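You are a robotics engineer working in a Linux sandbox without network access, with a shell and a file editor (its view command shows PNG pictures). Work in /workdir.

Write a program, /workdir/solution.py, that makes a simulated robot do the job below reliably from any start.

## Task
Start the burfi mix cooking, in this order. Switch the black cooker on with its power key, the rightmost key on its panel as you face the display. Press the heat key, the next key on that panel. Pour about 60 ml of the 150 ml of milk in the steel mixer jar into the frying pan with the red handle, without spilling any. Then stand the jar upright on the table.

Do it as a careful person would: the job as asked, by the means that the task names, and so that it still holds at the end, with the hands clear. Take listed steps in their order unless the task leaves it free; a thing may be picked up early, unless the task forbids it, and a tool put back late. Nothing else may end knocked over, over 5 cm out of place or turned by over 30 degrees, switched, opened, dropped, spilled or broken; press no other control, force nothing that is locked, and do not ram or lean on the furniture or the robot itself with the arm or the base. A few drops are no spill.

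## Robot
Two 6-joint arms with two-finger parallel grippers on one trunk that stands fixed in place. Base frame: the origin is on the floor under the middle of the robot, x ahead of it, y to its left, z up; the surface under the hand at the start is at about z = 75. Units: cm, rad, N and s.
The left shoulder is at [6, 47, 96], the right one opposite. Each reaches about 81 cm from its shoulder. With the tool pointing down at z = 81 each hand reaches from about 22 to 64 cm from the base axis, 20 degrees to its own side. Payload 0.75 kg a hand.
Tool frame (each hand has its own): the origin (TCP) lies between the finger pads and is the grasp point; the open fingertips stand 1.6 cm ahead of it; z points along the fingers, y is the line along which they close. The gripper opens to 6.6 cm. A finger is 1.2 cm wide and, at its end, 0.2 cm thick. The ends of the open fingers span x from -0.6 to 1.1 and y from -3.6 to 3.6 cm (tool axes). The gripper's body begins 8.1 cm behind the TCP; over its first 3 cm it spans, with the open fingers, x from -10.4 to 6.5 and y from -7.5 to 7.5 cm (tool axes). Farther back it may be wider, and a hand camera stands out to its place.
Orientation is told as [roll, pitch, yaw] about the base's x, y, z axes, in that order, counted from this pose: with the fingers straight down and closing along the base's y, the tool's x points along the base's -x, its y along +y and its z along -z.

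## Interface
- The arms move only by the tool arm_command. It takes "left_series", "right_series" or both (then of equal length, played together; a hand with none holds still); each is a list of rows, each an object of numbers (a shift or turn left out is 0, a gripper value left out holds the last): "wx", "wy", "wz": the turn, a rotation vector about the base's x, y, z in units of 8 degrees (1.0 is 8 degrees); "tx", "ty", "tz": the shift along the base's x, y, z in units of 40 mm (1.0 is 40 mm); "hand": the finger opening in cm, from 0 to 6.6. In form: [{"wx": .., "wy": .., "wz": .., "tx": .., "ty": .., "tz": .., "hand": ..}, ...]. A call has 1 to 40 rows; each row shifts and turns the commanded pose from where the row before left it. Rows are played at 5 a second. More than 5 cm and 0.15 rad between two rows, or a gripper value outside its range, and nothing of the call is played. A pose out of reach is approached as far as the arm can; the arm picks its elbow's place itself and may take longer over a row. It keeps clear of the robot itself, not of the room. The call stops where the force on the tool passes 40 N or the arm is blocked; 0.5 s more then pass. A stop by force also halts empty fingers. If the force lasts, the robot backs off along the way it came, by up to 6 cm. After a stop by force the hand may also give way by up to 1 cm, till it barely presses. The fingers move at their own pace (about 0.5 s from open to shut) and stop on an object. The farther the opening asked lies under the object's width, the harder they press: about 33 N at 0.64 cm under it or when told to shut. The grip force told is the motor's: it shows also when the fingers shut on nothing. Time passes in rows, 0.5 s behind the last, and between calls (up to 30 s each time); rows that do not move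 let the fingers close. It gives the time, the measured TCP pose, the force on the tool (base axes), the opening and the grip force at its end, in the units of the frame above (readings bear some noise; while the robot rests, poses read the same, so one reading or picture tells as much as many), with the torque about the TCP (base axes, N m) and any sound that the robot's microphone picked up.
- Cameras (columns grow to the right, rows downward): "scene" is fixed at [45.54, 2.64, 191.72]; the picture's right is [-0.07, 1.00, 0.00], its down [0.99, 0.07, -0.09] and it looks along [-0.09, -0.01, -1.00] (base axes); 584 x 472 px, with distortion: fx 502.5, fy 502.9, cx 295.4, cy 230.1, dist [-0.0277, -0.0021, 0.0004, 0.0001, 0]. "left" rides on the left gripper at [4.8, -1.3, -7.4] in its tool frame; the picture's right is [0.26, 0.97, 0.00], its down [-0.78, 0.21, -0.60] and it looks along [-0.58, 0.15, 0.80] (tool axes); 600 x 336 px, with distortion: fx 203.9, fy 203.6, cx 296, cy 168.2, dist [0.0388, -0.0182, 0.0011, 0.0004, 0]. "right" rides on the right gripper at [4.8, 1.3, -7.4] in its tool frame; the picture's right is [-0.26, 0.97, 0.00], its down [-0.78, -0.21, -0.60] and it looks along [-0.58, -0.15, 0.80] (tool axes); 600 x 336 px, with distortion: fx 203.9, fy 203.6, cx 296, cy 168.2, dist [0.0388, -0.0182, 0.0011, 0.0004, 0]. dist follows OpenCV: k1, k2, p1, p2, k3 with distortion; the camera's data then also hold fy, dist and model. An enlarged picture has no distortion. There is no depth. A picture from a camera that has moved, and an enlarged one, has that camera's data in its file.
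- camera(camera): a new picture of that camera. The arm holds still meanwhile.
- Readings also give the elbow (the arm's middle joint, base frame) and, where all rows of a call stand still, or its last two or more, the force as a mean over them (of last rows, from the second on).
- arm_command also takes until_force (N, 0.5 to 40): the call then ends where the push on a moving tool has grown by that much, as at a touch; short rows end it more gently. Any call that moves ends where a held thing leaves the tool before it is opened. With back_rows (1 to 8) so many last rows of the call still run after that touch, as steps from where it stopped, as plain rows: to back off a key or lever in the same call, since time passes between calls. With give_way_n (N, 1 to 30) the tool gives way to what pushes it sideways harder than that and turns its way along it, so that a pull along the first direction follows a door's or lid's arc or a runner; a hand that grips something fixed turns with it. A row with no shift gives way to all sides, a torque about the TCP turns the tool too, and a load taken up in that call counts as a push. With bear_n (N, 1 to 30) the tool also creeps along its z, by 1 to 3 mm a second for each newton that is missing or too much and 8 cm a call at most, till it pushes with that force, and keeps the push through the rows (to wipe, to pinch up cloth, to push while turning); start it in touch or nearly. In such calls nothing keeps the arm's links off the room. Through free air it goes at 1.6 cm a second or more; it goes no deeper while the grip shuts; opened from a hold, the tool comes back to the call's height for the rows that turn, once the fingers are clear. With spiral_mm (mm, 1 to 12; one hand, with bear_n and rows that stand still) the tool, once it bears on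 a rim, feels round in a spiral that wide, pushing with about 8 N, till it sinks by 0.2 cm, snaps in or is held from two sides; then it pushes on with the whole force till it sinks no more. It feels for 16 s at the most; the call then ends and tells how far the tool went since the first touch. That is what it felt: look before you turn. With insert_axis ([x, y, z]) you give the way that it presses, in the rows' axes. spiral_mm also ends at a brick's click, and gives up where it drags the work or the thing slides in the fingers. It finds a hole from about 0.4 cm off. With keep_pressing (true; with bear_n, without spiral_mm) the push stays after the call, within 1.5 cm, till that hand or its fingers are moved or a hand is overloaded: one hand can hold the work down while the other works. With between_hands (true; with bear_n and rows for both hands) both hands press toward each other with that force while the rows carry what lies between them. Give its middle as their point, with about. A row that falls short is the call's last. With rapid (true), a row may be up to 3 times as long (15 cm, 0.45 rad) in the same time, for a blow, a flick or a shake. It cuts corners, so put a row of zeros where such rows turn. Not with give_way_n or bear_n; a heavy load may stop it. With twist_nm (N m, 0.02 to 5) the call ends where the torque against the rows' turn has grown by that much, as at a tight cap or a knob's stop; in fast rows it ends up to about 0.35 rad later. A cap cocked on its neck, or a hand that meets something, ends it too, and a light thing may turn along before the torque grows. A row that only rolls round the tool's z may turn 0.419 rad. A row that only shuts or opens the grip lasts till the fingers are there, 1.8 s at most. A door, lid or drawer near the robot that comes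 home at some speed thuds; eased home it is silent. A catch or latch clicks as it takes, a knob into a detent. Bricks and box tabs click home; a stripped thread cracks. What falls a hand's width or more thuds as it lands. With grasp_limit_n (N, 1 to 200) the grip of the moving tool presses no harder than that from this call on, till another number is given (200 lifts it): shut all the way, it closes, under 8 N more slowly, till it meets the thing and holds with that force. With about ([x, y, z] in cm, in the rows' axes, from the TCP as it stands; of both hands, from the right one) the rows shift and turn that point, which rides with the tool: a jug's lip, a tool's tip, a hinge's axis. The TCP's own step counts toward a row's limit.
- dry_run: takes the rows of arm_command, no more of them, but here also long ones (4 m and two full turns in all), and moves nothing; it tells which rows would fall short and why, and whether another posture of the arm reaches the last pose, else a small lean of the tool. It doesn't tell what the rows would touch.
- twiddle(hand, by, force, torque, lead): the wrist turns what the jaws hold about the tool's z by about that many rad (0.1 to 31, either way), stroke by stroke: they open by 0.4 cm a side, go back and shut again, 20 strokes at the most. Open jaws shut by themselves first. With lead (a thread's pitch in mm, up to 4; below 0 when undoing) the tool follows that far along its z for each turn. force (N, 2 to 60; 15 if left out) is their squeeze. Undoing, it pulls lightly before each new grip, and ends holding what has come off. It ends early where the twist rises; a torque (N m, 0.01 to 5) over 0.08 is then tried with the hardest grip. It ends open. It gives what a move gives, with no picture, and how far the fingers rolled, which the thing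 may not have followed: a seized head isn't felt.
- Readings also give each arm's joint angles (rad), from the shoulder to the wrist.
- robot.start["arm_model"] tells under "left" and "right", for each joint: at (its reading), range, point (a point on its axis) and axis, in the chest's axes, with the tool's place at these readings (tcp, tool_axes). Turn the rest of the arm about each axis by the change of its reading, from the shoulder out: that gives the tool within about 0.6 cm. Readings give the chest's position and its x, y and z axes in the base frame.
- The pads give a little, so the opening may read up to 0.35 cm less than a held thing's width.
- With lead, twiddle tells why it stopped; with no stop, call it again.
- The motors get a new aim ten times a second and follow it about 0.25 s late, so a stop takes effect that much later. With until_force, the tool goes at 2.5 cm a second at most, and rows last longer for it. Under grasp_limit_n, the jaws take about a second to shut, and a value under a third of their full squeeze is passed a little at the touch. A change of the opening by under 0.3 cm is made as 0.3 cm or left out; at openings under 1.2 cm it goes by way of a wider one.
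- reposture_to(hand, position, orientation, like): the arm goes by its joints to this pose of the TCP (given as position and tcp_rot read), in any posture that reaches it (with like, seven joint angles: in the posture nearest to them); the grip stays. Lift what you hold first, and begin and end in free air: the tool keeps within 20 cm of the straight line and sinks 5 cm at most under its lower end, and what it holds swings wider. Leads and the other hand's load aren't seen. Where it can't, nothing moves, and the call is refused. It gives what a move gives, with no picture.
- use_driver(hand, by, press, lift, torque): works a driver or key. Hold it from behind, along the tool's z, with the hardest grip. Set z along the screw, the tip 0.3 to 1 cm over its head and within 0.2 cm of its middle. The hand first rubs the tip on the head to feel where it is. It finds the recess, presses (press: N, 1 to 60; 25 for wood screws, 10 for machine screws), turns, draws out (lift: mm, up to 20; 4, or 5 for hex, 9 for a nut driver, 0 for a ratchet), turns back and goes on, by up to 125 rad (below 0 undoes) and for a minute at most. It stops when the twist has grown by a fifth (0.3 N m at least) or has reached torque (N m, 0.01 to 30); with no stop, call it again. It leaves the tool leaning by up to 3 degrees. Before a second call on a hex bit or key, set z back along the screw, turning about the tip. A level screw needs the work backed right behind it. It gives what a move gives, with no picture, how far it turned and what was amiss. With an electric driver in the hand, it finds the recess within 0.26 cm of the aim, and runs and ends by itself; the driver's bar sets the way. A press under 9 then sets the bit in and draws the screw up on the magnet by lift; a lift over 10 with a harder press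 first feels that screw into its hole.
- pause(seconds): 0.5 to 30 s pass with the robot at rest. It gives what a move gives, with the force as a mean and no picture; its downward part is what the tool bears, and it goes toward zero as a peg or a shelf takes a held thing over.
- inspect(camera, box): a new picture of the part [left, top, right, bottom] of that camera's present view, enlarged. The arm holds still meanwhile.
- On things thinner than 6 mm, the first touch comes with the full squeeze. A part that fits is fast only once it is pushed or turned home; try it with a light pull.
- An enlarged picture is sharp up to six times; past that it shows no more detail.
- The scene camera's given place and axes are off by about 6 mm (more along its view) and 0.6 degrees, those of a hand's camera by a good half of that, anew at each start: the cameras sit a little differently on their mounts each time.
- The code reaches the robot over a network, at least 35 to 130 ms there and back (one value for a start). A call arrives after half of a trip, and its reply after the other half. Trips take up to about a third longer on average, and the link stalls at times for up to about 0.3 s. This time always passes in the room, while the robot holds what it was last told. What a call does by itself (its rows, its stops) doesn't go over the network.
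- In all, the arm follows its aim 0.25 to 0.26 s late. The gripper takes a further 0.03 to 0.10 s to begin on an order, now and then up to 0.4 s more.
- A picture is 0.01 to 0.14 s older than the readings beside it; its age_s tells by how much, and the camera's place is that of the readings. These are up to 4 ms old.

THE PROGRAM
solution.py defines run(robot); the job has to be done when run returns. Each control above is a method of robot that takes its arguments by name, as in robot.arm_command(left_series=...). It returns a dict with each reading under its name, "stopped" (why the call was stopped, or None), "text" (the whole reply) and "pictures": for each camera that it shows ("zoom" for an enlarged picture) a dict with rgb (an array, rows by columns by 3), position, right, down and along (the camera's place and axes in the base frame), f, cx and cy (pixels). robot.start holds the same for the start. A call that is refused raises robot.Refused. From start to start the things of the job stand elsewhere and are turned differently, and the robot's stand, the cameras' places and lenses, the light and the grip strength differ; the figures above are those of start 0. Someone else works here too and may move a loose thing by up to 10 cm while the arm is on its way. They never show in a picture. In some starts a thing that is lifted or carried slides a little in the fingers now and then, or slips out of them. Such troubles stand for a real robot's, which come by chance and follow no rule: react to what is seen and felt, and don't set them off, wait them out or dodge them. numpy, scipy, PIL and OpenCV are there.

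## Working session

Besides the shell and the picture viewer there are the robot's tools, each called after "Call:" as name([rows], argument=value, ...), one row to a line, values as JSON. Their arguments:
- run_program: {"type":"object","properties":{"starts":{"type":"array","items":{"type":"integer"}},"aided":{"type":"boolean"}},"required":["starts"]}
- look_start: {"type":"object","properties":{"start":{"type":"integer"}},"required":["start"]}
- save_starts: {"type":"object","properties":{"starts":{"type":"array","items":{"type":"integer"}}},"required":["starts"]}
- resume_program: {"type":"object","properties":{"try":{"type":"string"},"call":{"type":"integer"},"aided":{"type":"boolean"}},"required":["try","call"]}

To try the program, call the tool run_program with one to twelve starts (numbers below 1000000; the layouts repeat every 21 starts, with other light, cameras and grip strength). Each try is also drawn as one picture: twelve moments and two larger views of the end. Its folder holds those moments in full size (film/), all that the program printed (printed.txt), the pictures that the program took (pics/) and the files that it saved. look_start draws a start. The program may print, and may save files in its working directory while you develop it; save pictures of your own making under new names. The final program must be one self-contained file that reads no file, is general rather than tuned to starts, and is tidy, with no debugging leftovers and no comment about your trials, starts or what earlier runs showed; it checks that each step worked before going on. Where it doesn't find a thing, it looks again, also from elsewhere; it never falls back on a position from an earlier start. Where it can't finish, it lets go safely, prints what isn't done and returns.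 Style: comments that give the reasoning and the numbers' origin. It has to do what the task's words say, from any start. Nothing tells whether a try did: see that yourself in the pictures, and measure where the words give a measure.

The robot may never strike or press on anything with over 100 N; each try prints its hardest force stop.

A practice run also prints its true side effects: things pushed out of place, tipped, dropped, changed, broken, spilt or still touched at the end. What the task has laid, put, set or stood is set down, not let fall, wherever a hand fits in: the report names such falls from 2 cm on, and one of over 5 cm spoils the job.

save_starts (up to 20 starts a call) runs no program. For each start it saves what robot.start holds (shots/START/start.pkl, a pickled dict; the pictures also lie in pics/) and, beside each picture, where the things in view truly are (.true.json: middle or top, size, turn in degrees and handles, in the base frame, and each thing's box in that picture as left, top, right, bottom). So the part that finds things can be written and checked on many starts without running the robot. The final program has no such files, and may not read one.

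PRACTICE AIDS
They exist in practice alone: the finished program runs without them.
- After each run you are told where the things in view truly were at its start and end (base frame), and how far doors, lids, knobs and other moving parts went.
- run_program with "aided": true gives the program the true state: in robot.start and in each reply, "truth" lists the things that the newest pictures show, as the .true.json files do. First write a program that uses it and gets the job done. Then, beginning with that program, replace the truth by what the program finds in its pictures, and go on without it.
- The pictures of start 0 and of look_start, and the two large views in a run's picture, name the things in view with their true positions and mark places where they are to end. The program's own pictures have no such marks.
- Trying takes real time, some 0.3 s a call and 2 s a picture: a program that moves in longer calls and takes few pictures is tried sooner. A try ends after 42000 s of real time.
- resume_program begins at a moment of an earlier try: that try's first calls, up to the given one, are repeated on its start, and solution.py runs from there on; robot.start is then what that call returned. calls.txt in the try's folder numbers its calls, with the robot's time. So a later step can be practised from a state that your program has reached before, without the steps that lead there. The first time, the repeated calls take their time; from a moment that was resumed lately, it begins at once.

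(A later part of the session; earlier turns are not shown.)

```bash
cd /workdir/dev && ls -la && cat mk.sh && wc -l p/*.py && cat p/a_head.py p/g_pour.py p/h_run.py
```

```text
total 284
drwxr-xr-x 4 agent agent 4096 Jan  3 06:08 .
drwxr-xr-x 9 agent agent 4096 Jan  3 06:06 ..
-rw-r--r-- 1 agent agent 1189 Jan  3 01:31 a_.py
-rwxr-xr-x 1 agent agent   83 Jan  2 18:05 b.sh
-rw-r--r-- 1 agent agent 4807 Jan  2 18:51 base.py
-rw-r--r-- 1 agent agent 1552 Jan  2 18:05 e1.py
-rw-r--r-- 1 agent agent 2323 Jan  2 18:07 e2.py
-rw-r--r-- 1 agent agent 3013 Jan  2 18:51 e3.py
-rw-r--r-- 1 agent agent   89 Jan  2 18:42 e4.py
-rw-r--r-- 1 agent agent 2436 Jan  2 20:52 e5.py
-rw-r--r-- 1 agent agent 4838 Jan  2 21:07 e6.py
-rw-r--r-- 1 agent agent 3719 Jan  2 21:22 e7.py
-rw-r--r-- 1 agent agent  734 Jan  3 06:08 fr.py
-rw-r--r-- 1 agent agent 2328 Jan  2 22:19 hook.py
-rw-r--r-- 1 agent agent 2111 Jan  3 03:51 hook2.py
-rw-r--r-- 1 agent agent 1632 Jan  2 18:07 kin.py
-rw-r--r-- 1 agent agent  285 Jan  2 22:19 lay.py
-rwxr-xr-x 1 agent agent  111 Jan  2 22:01 mk.sh
-rw-r--r-- 1 agent agent 1005 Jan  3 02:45 mkres.py
-rw-r--r-- 1 agent agent  949 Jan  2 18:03 mont.py
drwxr-xr-x 2 agent agent 4096 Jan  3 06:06 p
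drwxr-xr-x 2 agent agent 4096 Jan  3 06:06 p_old
-rw-r--r-- 1 agent agent 1599 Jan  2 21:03 pangeo.py
-rw-r--r-- 1 agent agent  497 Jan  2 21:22 plan6.py
-rw-r--r-- 1 agent agent 1185 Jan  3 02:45 r1.py
-rw-r--r-- 1 agent agent 1112 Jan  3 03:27 r2.py
-rw-r--r-- 1 agent agent  744 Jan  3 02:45 res_state.py
-rw-r--r-- 1 agent agent  717 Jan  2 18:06 showlog.py
-rw-r--r-- 1 agent agent  744 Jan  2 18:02 summ.py
-rw-r--r-- 1 agent agent  443 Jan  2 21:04 t1.py
-rw-r--r-- 1 agent agent  899 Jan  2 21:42 t10.py
-rw-r--r-- 1 agent agent 1410 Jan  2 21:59 t11.py
-rw-r--r-- 1 agent agent 1014 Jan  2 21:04 t2.py
-rw-r--r-- 1 agent agent 1286 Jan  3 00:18 t20.py
-rw-r--r-- 1 agent agent  731 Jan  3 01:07 t21.py
-rw-r--r-- 1 agent agent  876 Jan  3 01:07 t22.py
-rw-r--r-- 1 agent agent 1080 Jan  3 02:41 t23.py
-rw-r--r-- 1 agent agent  272 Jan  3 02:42 t24.py
-rw-r--r-- 1 agent agent  325 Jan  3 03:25 t25.py
-rw-r--r-- 1 agent agent 1451 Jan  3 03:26 t26.py
-rw-r--r-- 1 agent agent  481 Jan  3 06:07 t27.py
-rw-r--r-- 1 agent agent 1172 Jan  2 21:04 t3.py
-rw-r--r-- 1 agent agent 1457 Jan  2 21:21 t4.py
-rw-r--r-- 1 agent agent  594 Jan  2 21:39 t5.py
-rw-r--r-- 1 agent agent  634 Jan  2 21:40 t6.py
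-rw-r--r-- 1 agent agent 1077 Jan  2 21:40 t7.py
-rw-r--r-- 1 agent agent  585 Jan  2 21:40 t8.py
-rw-r--r-- 1 agent agent 1389 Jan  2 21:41 t9.py
-rw-r--r-- 1 agent agent 1784 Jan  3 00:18 tp.py
-rw-r--r-- 1 agent agent  561 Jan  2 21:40 tv.py
-rw-r--r-- 1 agent agent  503 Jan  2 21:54 u1.py
-rw-r--r-- 1 agent agent  683 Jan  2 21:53 u2.py
-rw-r--r-- 1 agent agent  556 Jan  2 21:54 u3.py
-rw-r--r-- 1 agent agent  961 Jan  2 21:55 u4.py
-rw-r--r-- 1 agent agent  720 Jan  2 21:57 u5.py
-rw-r--r-- 1 agent agent 3223 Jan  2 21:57 u6.py
-rw-r--r-- 1 agent agent 1005 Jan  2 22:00 u7.py
-rw-r--r-- 1 agent agent  313 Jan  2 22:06 u8.py
-rw-r--r-- 1 agent agent  865 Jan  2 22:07 u9.py
-rw-r--r-- 1 agent agent  425 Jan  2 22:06 v1.py
-rw-r--r-- 1 agent agent 5468 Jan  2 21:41 vis.py
-rw-r--r-- 1 agent agent 1552 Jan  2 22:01 x1.py
-rw-r--r-- 1 agent agent 1006 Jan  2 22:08 x2.py
-rw-r--r-- 1 agent agent 1598 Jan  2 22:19 x3.py
-rw-r--r-- 1 agent agent 1274 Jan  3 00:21 x4.py
-rw-r--r-- 1 agent agent 2582 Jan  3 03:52 x5.py
#!/bin/sh
cd /workdir/dev; cat p/*.py "$@" > ../solution.py; python -m py_compile ../solution.py && echo built
   80 p/a_head.py
  147 p/b_pictures.py
  110 p/c_things.py
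   67 p/d_jar.py
  119 p/e_arm.py
  128 p/f_keys.py
  215 p/g_pour.py
   58 p/h_run.py
  924 total
"""Switch the cooker on, press its heat key, pour 60 ml of milk into the pan, stand the jar up.

The right hand presses the keys with its shut fingertips. The left hand pinches the jar by its
wall, since the jar is wider than the gripper opens. The joints' readings are off by up to a
centimetre and some degrees, so the overhead camera only says roughly where things are: every
fine move is measured in the hand's own camera, and the milk is gauged there from its shoreline.

Units: cm, rad, N, ml. Lengths of things were measured in camera pictures.
"""
import cv2
import numpy as np
from scipy.spatial.transform import Rotation

UP = np.array([0.0, 0.0, 1.0])
TOOL_DOWN = np.diag([-1.0, 1.0, -1.0])      # the tool's axes at roll = pitch = yaw = 0
FINGERTIP = np.array([0.92, 0.0, 1.5])      # tool axes: the fingers' corner on the camera's side
# Points on one finger (y from its inner face); it widens from the tip toward the gripper's body.
FINGER = np.array([FINGERTIP + corner for s in range(8) for corner in (
    (0.15 * s, 0, -s), (0.15 * s, 0.68 * s, -s), (-0.93 - 0.49 * s, 0.17 * s, -s), (-0.93 - 0.49 * s, 0.68 * s, -s))])
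TABLE_Z = 75.0

# The cooker, in its own axes: x away from whoever faces the display, y to their left.
COOKER_HALF = np.array([18.8, 15.0])
GLASS_Z = TABLE_Z + 6.2
KEY_PAIR = np.array([-16.7, -11.35, 0.0])   # midway between the power key and the heat key
POWER, HEAT = -1.15, 1.15                   # their places along y from there
KEY_RING = 0.61                             # radius of the white ring printed on a key
DISPLAY = np.array([0.4, 11.35, 0.0])       # from KEY_PAIR

# The pan as it stands on the cooker.
PAN_R, PAN_Z = 12.75, GLASS_Z + 5.5         # rim
MIX_R, MIX_Z = 9.5, GLASS_Z + 1.5           # what lies in it
HANDLE_END, HANDLE_Z = 24.0, GLASS_Z + 8.3

# The jar. Its own axes start in the middle of its mouth, z up.
RIM_R, BEAD = 4.935, 0.115                  # the rolled rim: middle line and half thickness
JAR_H, FOOT_R = 10.1, 4.4
WALL_R, TAPER, DEPTH = 4.93, 0.103, 7.11    # the inside: radius at the mouth, loss per cm, depth

POUR_ML = 60.0
ENOUGH = 8.0                                # a shortfall under this isn't worth a second pour
PARK_Z = TABLE_Z + 29


class Trouble(Exception):
    """A step can't be finished."""


class Slipped(Exception):
    """The jar has left the fingers."""


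def turn(vector):
    return Rotation.from_rotvec(vector).as_matrix()


def turn_of(matrix):
    return Rotation.from_matrix(matrix).as_rotvec()


def length(vector):
    return np.linalg.norm(vector, axis=-1)


def unit(vector):
    return vector / length(vector)[..., None]


def level(angle):
    """The level unit vector(s) of that bearing."""
    return np.stack([np.cos(angle), np.sin(angle), np.zeros_like(angle)], -1)


def bearing(vector):
    return np.arctan2(vector[1], vector[0])


RING = level(np.linspace(0, 2 * np.pi, 160, endpoint=False))


# --------------------------------------------------------------------------------------- jar

# The jar's axes and mouth in the tool's, as it is taken. The pads lie flat on the wall, which
# flares by 5 degrees; 8 degrees of lean toward the camera bring the wrist nearer when pouring.
TAKEN_AXES = turn([np.radians(-5), 0, 0]) @ turn([0, np.radians(-8), 0]) @ TOOL_DOWN
PINCH = np.array([0.2, 0.0, -1.6])          # where the rim passes between the fingers
TAKEN_MOUTH = PINCH - RIM_R * TAKEN_AXES[:, 1]
LIP = level(np.radians(-35))                # jar axes: the side that pours, opposite the camera
VANTAGE = np.array([-5.0, 0.0, 14.0])       # from the mouth: the camera sees it clear of the fingers

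SHOULDER = np.array([6.0, 47.0, 96.0])
WRIST = np.array([0.0, 0.0, -20.0])         # tool axes
WRIST_REACH = 56.5                          # of 60.6; nearer full stretch the force reading runs wild
SAG = 3.7                                   # the most that the loaded arm stays below its command

CARRY_Z = HANDLE_Z + 1.5                    # least heights of the jar's lowest point
POUR_Z = MIX_Z + 4.0
CARRY_TILT = 0.15
GAUGE_TILT = np.radians(26)                 # the milk lies still and well below the lip
POUR_RATE = np.radians(8)                   # a second; a trickle would cling to the outside
HELD_BACK = 12.5                            # the milk stands 3 mm over the lip, on 42 square cm


class Jar:
    """The jar as one hand sees, takes, tips and sets it down."""

    def __init__(self, arm):
        self.arm = arm
        self.ml = 150.0                     # the task's figure until it is gauged
        self.stood = None                   # its mouth and axes on the table, base frame
        self.taken = None                   # the tool's axes as it was taken; None unless held
        self.mouth = self.axes = None       # while it is held, in the tool's frame
        self.up = UP                        # true up, in the frame of the readings
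        self.has_run = False                # whether it was tipped since it was last taken

    # Standing on the table.

    def locate(self):
        """Find the standing jar, first where it was last, and gauge its milk."""
        if self.stood:
            if self.inspect(self.stood[0]):
                return
            self.arm.park()
        for view in views_of_worktop(self.arm):
            for guess, score in find_jars(view, *WORKTOP):
                if score > 0.7 and length(guess[:2] - SHOULDER[:2]) < 55 and self.inspect(guess):
                    return
        raise Trouble("the jar wasn't found standing upright on the table")

    def inspect(self, guess):
        """Look at the spot from 20 cm, askew, and measure the jar if it is there or nearby."""
        arm = self.arm
        arm.move(guess + VANTAGE, TOOL_DOWN, 20, [6.6])
        candidates = find_jars(arm.look(), guess, 16)
        for mouth, _ in sorted(candidates, key=lambda c: 0.01 * length(c[0] - guess) - c[1]):
            if length(mouth - guess) > 4:
                guess = mouth
                arm.move(guess + VANTAGE, TOOL_DOWN)
                mouth = find_jars(arm.look(), guess, 5)[0][0]
            if self.gauge(mouth):
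                return True
        return False

    def gauge(self, mouth):
        """Measure the jar that stands about there, and its milk. False if there is none."""
        for seconds in (2, 2, 3, 0):
            view = self.arm.look(mouth + 7 * RING)
            mouth, axes, score = fit_rim(view, mouth, np.eye(3), 0.8, 0.05)
            if score < 1.0 or abs(mouth[2] - TABLE_Z - JAR_H) > 2.5:
                return False
            ml, _, score = fit_milk(view, mouth, axes, self.ml, axes[:, 2], 35, 0.01)
            if score > 1.45 or not seconds:
                break
            self.arm.wait(seconds)          # a sloshing shoreline is ragged, and reads low
        if score > 0.9:
            self.stood, self.ml = (mouth, axes), ml
        return score > 0.9

    def follow(self):
        """Measure the standing jar again from near by. False if it is no longer there."""
        view = self.arm.look(self.stood[0] + 6.5 * RING)
        mouth, axes, score = fit_rim(view, *self.stood, 0.6, 0.02)
        there = score > 1.0 and length(mouth - self.stood[0]) < 3
        if there:
            self.stood = mouth, axes
        return there

    def take(self):
        """Pinch the wall and lift the jar. False, with the hand clear, if the pinch fails."""
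        arm = self.arm
        self.has_run = False
        axes = self.stood[1] @ TAKEN_AXES.T
        arm.move(self.stood[0] - axes @ TAKEN_MOUTH + 5.5 * UP, axes, 10)
        for height in (1.0, 0.0):
            if not self.follow():
                break
            place, _ = arm.corrected(self.stood[0] - axes @ TAKEN_MOUTH + height * UP, axes)
            if not arm.play(arm.path(place, axes, 5)):
                break
        else:
            # Shut slowly: a knock on the wall sets the milk sloshing.
            arm.grip(*np.arange(6.0, 1.0, -0.35), 0, 0, 0, 0)
            if 0.1 < arm.read("width") < 1.0:
                place, self.taken = arm.pose()
                self.mouth, self.axes = (self.stood[0] - place) @ self.taken, self.taken.T @ self.stood[1]
                self.up = self.stood[1][:, 2]
                self.carry(arm.aim[0] + (CARRY_Z + SAG - TABLE_Z) * UP, arm.aim[1], 8)
                self.check_hold()
                return True
        self.let_go()
        return False

    def let_go(self):
        arm = self.arm
        arm.grip(*np.linspace(max(1.2, arm.read("width")), 6.6, 7))
        self.taken = None
        arm.move(arm.aim[0] + 8 * UP, arm.aim[1], 8)

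    # In the hand.

    def check_hold(self):
        """Measure how the jar sits in the fingers, for it may slide and turn about the pinch."""
        place, axes = self.arm.pose()
        if self.arm.read("width") < 0.1:
            raise Slipped
        mouth, frame = place + axes @ self.mouth, axes @ self.axes
        view = self.arm.look(mouth + 5.2 * RING @ frame.T)
        fits = [fit_rim(view, mouth, frame, doubt, lean, hinge=place + axes @ PINCH)
                for doubt, lean in ((0.2, 0.03), (0.5, 0.1))]
        mouth, frame, _ = max(fits, key=lambda fit: fit[2])
        self.mouth, self.axes = (mouth - place) @ axes, axes.T @ frame
        return view, mouth, frame

    def find_up(self):
        """Take the level from the milk's surface, once it lies still: the readings are degrees off."""
        for _ in range(3):
            self.arm.wait(2)
            _, self.up, score = fit_milk(*self.check_hold(), self.ml, self.up, 1, 0.06)
            if score > 1.2:
                return

    def tilt(self):
        return float(np.arccos(self.up @ self.arm.pose()[1] @ self.axes[:, 2]))

    def tipped(self, pan, tilt, height):
        """The command that tips the jar over the pan, with its lowest point at height or above.

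        The wrist lies beyond the mouth, so the mouth points to the shoulder's side to leave it
        in reach: 58 degrees off the straight line, which keeps the last joint off its limit.
        The foot stays 7 cm behind the pan's middle: the stream falls in the middle, and what
        runs down the outside drips within the pan too.
        """
        way = bearing(SHOULDER - pan) - np.radians(58)
        frame = turn(np.cross(UP, self.up)) @ turn(way * UP) @ turn([0, tilt, 0]) @ turn(-bearing(LIP) * UP)
        axes = frame @ self.axes.T
        # The standing jar showed the readings' error in height; the pan is half as far out again.
        height += SAG + 1.5 * (self.stood[0][2] - JAR_H - TABLE_Z)
        foot = np.r_[pan[:2], height] - 7.0 * level(way)
        place = foot - frame @ (FOOT_R * LIP - JAR_H * UP) - axes @ self.mouth
        out = place + axes @ WRIST - SHOULDER
        beyond = length(out[:2]) - np.sqrt(WRIST_REACH ** 2 - out[2] ** 2)
        return place - max(beyond, 0) * level(bearing(out)), axes

    def carry(self, place, axes, speed=10):
        self.arm.move(place, axes, speed, pivot=self.mouth - JAR_H / 2 * self.axes[:, 2])

    def pour(self, pan, ml):
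        """Tip the jar to where it holds that much less, let it run, and right it again."""
        arm = self.arm
        for tilt, height, doubt in ((CARRY_TILT, CARRY_Z, 1.5), (GAUGE_TILT, POUR_Z + 2, 4.5)):
            # Someone may have moved the pan; with the arm over it, it shows badly or not at all.
            seen = find_pan(overhead(arm.robot))
            if seen and doubt < length(seen[0] - pan) < 13:
                pan = seen[0]
                self.carry(*self.tipped(pan, CARRY_TILT, CARRY_Z))
            self.carry(*self.tipped(pan, tilt, height), 9)
        self.find_up()
        self.carry(*self.tipped(pan, GAUGE_TILT, POUR_Z + 2))
        peak = tilt_holding(self.ml - ml - HELD_BACK)
        self.ml, self.has_run = self.ml - ml, True
        aim, height = GAUGE_TILT, POUR_Z + 2
        # The joints' lag changes on the way, so it is read once more just short of the peak.
        for goal, rest in ((peak - np.radians(5), 0), (peak, 10)):
            more = goal - self.tilt()
            rows = [self.tipped(pan, aim + f * more, height + f * (POUR_Z - height))
                    for f in ease(max(2, round(5 * more / POUR_RATE)))]
            aim, height = aim + more, POUR_Z
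            if not arm.play(rows + rows[-1:] * rest):
                break
        else:
            # Back slowly, since speed adds to the friction that the force stop goes by.
            arm.play([self.tipped(pan, aim + f * (CARRY_TILT - aim), POUR_Z + min(1, 4 * f) * (CARRY_Z - POUR_Z))
                      for f in ease(22)])
        self.carry(*self.tipped(pan, CARRY_TILT, CARRY_Z), 6)

    def above_spot(self, height):
        """The tool's pose with the jar upright, that high over where it stood."""
        axes = turn(np.cross(self.taken @ self.axes[:, 2], self.stood[1][:, 2])) @ self.taken
        return self.stood[0] - axes @ self.mouth + height * UP, axes

    def stand(self):
        """Set the jar down where it stood and open the fingers once the table bears it."""
        arm = self.arm
        self.carry(*self.above_spot(CARRY_Z + SAG - TABLE_Z), 14)
        self.check_hold()
        self.carry(*self.above_spot(4), 12)
        self.carry(*arm.corrected(*self.above_spot(1.5)), 5)
        free_lag, free_force = arm.pose()[0][2] - arm.aim[0][2], arm.read("force")[2]
        for _ in range(10):
            arm.play([(arm.aim[0] - 0.5 * UP, arm.aim[1])])
            if arm.pose()[0][2] - arm.aim[0][2] - free_lag > 0.75 or arm.read("force")[2] - free_force > 8:
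                break
        self.let_go()


# --------------------------------------------------------------------------------------- job

def add_milk(jar, pan):
    """Pour, stand the jar and gauge it on the table; again while too little has run out."""
    poured = extra = 0.0
    jar.locate()
    for _ in range(6):
        before = jar.ml
        if before < POUR_ML - poured + 10:
            raise Trouble(f"only {before:.0f} ml are left in the jar")
        try:
            if jar.take():
                jar.pour(pan, POUR_ML - poured + extra)
                jar.stand()
        except Slipped:
            print("The jar slipped out of the fingers; milk may have been spilled.")
            jar.taken = None
            jar.arm.park()
        jar.locate()
        if jar.has_run:
            poured += before - jar.ml
            if poured > POUR_ML - ENOUGH:
                return poured
            # The readings' share in a shortfall will recur, a slide in the fingers won't.
            extra += min((POUR_ML - poured) / 2, 4)
    raise Trouble(f"only {poured:.0f} ml have been poured")


def withdraw(jar, arms):
    """Stand the jar if it is still held, and take the hands out of the way."""
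    for arm in arms:
        try:
            if arm is jar.arm and jar.taken is not None:
                jar.stand()
            arm.park()
        except (Trouble, Slipped, arm.robot.Refused) as trouble:
            print(f"The {arm.side} hand couldn't withdraw: {trouble!r}.")


def run(robot):
    left, right = Arm(robot, "left"), Arm(robot, "right")
    jar = Jar(left)
    to_do = ["switching the cooker on", "pressing the heat key", "pouring the milk and standing the jar"]
    try:
        for arm in (left, right):
            arm.park()
            arm.find_fingers()
        pan, keys, yaw = survey(right)
        panel = Panel(right, pan, keys, yaw)
        for key in (POWER, HEAT):
            panel.press(key)
            to_do.pop(0)
        panel.leave()
        poured = add_milk(jar, pan[0])
        print(f"The cooker is on and heating, {poured:.0f} ml were poured, and the jar stands upright.")
    except (Trouble, robot.Refused) as trouble:
        withdraw(jar, (left, right))
        print(f"Stopped, because {trouble}. Not done: {', '.join(to_do)}.")
```

```bash
cd /workdir/dev && cat p/e_arm.py && cat hook2.py x5.py
```

```text
# -------------------------------------------------------------------------------------- arms

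def ease(count):
    """Fractions of a move, one to a row, that start and end softly."""
    return 0.5 - 0.5 * np.cos(np.pi * np.arange(1, count + 1) / count)


def zoom(robot, camera, whole, points):
    """An enlarged picture of the part of the camera's whole view that shows these points."""
    pixels = np.clip(whole.pixel(points), 0, whole.size)
    low, high = pixels.min(0), pixels.max(0)
    half = whole.size / 2 * max(((high - low) / whole.size).max(), 1 / 6)
    middle = np.clip((low + high) / 2, half, whole.size - half)
    box = [int(edge) for edge in np.r_[middle - half, middle + half]]
    return robot.inspect(camera=camera, box=box)["pictures"]["zoom"]


def overhead(robot, points=None):
    """The overhead camera's whole view, or an enlarged one of these points."""
    whole = View(robot.camera(camera="scene")["pictures"]["scene"])
    return whole if points is None else View(zoom(robot, "scene", whole, points))


class Arm:
    """One arm with its camera. A pose is the TCP's place and the tool's axes as columns."""

    def __init__(self, robot, side):
        self.robot, self.side = robot, side
        self.reply = robot.start
        self.aim = self.pose()              # rows count from the commanded pose, so keep it
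        self.mount = np.zeros(3)            # the error in the camera's given place, tool axes
        self.lens = View(robot.camera(camera=side)["pictures"][side])
        self.lens_pose = self.pose()

    def read(self, name):
        return np.array(self.reply[f"{self.side}_{name}"], float)

    def pose(self):
        return self.read("position"), Rotation.from_euler("xyz", self.read("tcp_rot")).as_matrix() @ TOOL_DOWN

    def play(self, poses, widths=(), **options):
        """Go through the poses, a row each. False if the arm was stopped or fell short."""
        rows = []
        for place, axes in poses:
            step = np.r_[(place - self.aim[0]) / 4, turn_of(axes @ self.aim[1].T) / np.radians(8)]
            rows.append(dict(zip(("tx", "ty", "tz", "wx", "wy", "wz"), map(float, step))))
            self.aim = place, axes
        for row, width in zip(rows, widths):
            row["hand"] = float(width)
        for first in range(0, len(rows), 40):
            self.reply = self.robot.arm_command(**{self.side + "_series": rows[first:first + 40]}, **options)
            if self.reply["stopped"] or "out of reach" in self.reply["text"]:
                self.aim = self.pose()
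                if "left the tool" in str(self.reply["stopped"]):
                    raise Slipped
                return False
        return True

    def path(self, place, axes, speed, pivot=np.zeros(3)):
        """Poses from the aim to the given one; the tool's point pivot goes straight, at speed cm/s."""
        start, end = self.aim[0] + self.aim[1] @ pivot, place + axes @ pivot
        swing = turn_of(axes @ self.aim[1].T)
        # An eased move peaks at 1.57 times its mean rate. A radian is given the time of 20 cm,
        # but a row may turn only 0.15 rad.
        seconds = 1.57 * max(length(end - start) / speed, length(swing) / min(speed / 20, 0.7))
        frames = [(f, turn(f * swing) @ self.aim[1]) for f in ease(max(2, int(np.ceil(5 * seconds))))]
        return [(start + f * (end - start) - frame @ pivot, frame) for f, frame in frames]

    def move(self, place, axes, speed=14, widths=(), pivot=np.zeros(3)):
        """Move through free air. Friction alone can trip the force stop, so one stop is forgiven."""
        for _ in range(2):
            if self.play(self.path(place, axes, speed, pivot), widths):
                return
        raise Trouble(f"the {self.side} arm can't go on: {self.reply['stopped'] or 'out of reach'}")

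    def corrected(self, place, axes):
        """The command that would bring the soft joints to this pose, by what they lag now."""
        now_place, now_axes = self.pose()
        return place + self.aim[0] - now_place, axes @ now_axes.T @ self.aim[1]

    def grip(self, *widths):
        return self.play([self.aim] * len(widths), widths)

    def wait(self, seconds):
        self.reply = self.robot.pause(seconds=seconds)

    def look(self, points=None):
        """The camera's whole view, or an enlarged one of these points, less the fingers."""
        place, axes = self.pose()
        if points is None:
            picture = self.robot.camera(camera=self.side)["pictures"][self.side]
        else:
            as_then = self.lens_pose[0] + ((points - place) @ axes - self.mount) @ self.lens_pose[1].T
            picture = zoom(self.robot, self.side, self.lens, as_then)
        view = View(picture, axes @ self.mount)
        for side in (-1, 1):
            finger = (FINGER[FINGER[:, 2] > -5] + [0.1, self.read("width") / 2, 0]) * [1, side, 1]
            view.cover(place + finger @ axes.T)
        return view

    def park(self):
        """Stand high and to the side, out of the overhead camera's way, with the fingers open."""
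        place, axes = self.aim
        self.move(np.r_[place[:2], max(place[2], PARK_Z - 6)], axes)
        self.move(np.array([24, 58 if self.side == "left" else -42, PARK_Z]), TOOL_DOWN, 20, [6.6])

    def find_fingers(self):
        """The camera sits up to 9 mm off its given place; the open fingers show by how much."""
        for _ in range(3):
            place, axes = self.pose()
            view = View(self.robot.camera(camera=self.side)["pictures"][self.side])
            offset, score = fit_fingers(view, place, axes, self.read("width"))
            if score > 1.25:                # true fits give 1.35 and more
                self.mount = -offset
                return
            self.move(self.aim[0] + [4, 0, 0], self.aim[1])     # for another background
        print(f"The {self.side} fingers don't show clearly; its camera's place is taken as given.")




# ---- dev hook
import pickle,sys
np.set_printoptions(precision=2, suppress=True, linewidth=200)
LOG=[]
def where():
    f=sys._getframe(2); o=[]
    while f:
        n=f.f_code.co_name
        if n in('survey','press','locate','gauge','follow','take','check_hold','find_up','pour','stand','withdraw','find_fingers'): o.append(n)
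        f=f.f_back
    return '.'.join(o[::-1])
class Spy:
    def __init__(s,r): s.r=r; s.start=r.start; s.Refused=r.Refused; s.last=r.start; s.truth={t['name']:t for t in r.start.get('truth',[])}; s.n=0
    def __getattr__(s,name):
        def call(**kw):
            r=getattr(s.r,name)(**kw); s.n+=1; tag=where()
            for t in r.get('truth',[]): s.truth[t['name']]=t
            if 'left_position' in r: s.last=r
            for c,p in r.get('pictures',{}).items():
                LOG.append(dict(tag=tag,n=s.n,cam=kw.get('camera'),pic=p,read={k:v for k,v in s.last.items() if k not in('pictures','text','truth','arm_model')},truth=r.get('truth'),fits=[]))
            if r.get('stopped') and 'until_force' not in kw or 'out of reach' in r.get('text',''): print('!!',s.n,tag,r['stopped'] or 'reach')
            if 0 and tag=='pour' and name=='arm_command' and len(kw['left_series'])>10 and not any(kw['left_series'][-1].values()) or 0 and tag=='pour' and name=='arm_command' and max(map(abs,kw['left_series'][-1].values()))<1e-6 and len(kw['left_series'])>10:
                s.camera(camera='left'); LOG[-1]['tag']='peak'; LOG[-1]['tilt']=np.degrees(JAR[0].tilt()); print('peak',round(LOG[-1]['tilt'],1),'T',s.truth.get('mixer jar',{}).get('tilt'))
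            return r
        return call
def logged(f):
    def g(*a,**k):
        o=f(*a,**k); LOG[-1]['fits'].append((f.__name__,o)); return o
    return g
fit_rim,fit_milk,find_pan=map(logged,(fit_rim,fit_milk,find_pan))
JAR=[]; _init=Jar.__init__
def _i(s,a): JAR.append(s); _init(s,a)
Jar.__init__=_i
_run=run
def run(robot):
    spy=Spy(robot)
    try: _run(spy); overhead(spy,[l['fits'][0][1][0] for l in LOG if l['tag']=='survey' and l['fits']][0]+22*RING)
    finally: pickle.dump(LOG,open('log.pkl','wb'))
import time
PANS={0: [52.8, -3.2, 2.05], 1: [44.5, -1.3, -3.6], 2: [52.0, 5.1, -3.15], 3: [52.8, 0.6, 1.3], 4: [46.5, -0.7, -3.2], 5: [51.5, 1.5, -2.4], 6: [54.1, 0.9, -0.6], 7: [47.7, -2.1, -4.85], 8: [54.6, -1.9, -5.55], 9: [41.1, 7.3, -5.25], 10: [47.6, 10.6, 8.7], 11: [53.1, -1.5, -4.35], 12: [53.4, 10.2, 0.35], 13: [54.2, 1.5, -5.8], 14: [56.0, 6.2, 0.05], 15: [49.7, 8.1, -1.25], 16: [56.0, 3.1, -4.35], 17: [42.2, -5.4, -3.4], 18: [54.6, 2.4, -0.55], 19: [45.9, -2.5, -7.6], 20: [59.6, 6.1, -0.2]}
def layout(spy):
    t=spy.truth['frying pan']; v=np.r_[t['centre'][:2],t['yaw']/20]; return min(PANS,key=lambda k:length(v-PANS[k]))
class Done(Exception): pass
VAR={5:'F',10:'F',1:'F',13:'N',0:'N',6:'N',8:'S',17:'S',9:'S',11:'S'}
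def pour(self,pan,ml):
    arm=self.arm; spy=arm.robot; v=VAR[layout(spy)]
    T=lambda: spy.truth['mixer jar']['tilt']
    self.carry(*self.tipped(pan,CARRY_TILT,CARRY_Z),9); self.carry(*self.tipped(pan,GAUGE_TILT,POUR_Z+2),9)
    self.find_up(); up26=self.up; print(v,'g26 %.1f T'%np.degrees(self.tilt()),T(),end=' | ')
    aim=GAUGE_TILT+np.radians(34)-self.tilt(); self.carry(*self.tipped(pan,aim,POUR_Z+1),5)
    for i in range(3):
        arm.wait(1.5); _,up,q=fit_milk(*self.check_hold(),self.ml,self.up,1,.03); a=arm.pose()[1]@self.axes[:,2]
        print('%.1f/%.1f q%.2f'%(np.degrees(self.tilt()),np.degrees(np.arccos(up@a)),q),end=' ')
        if q>1.35: self.up=up; break
    print('T',T())
    WH=View(spy.camera(camera='scene')['pictures']['scene']); t0=arm.reply['time']; T0=time.process_time()
    def note(): zoom(spy,'scene',WH,pan+14*RING); LOG[-1]['tag']='series'
    peak=tilt_holding(self.ml-ml-10); height=POUR_Z+1
    plan={'F':[(peak+np.radians(2),2,12)],'N':[(peak-np.radians(5),0,8),(peak,10,8)],'S':[(peak-np.radians(5),0,8),(peak,30,8)]}[v]
    for goal,rest,rate in plan:
        more=goal-self.tilt()
        rows=[self.tipped(pan,aim+f*more,height+f*(POUR_Z-height)) for f in ease(max(2,round(5*more/np.radians(rate))))]
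        aim,height=aim+more,POUR_Z; arm.play(rows+rows[-1:]*rest); note(); LOG[-1]['t']=arm.reply['time']-t0
    arm.look(); LOG[-1]['tag']='peak2'; print('peak %.1f est %.1f T'%(np.degrees(goal),np.degrees(self.tilt())),T(),'at %.1f'%(arm.reply['time']-t0))
    arm.play([self.tipped(pan,aim+f*(CARRY_TILT-aim),POUR_Z+min(1,4*f)*(CARRY_Z-POUR_Z)) for f in ease(22)[:7]])
    for i in range(10):
        note(); LOG[-1]['t']=arm.reply['time']-t0; arm.reply=spy.arm_command(left_series=[{}])
    raise Done
Jar.pour=pour
_run2=run
def run(robot):
    try: _run2(robot)
    except Done: pass
```

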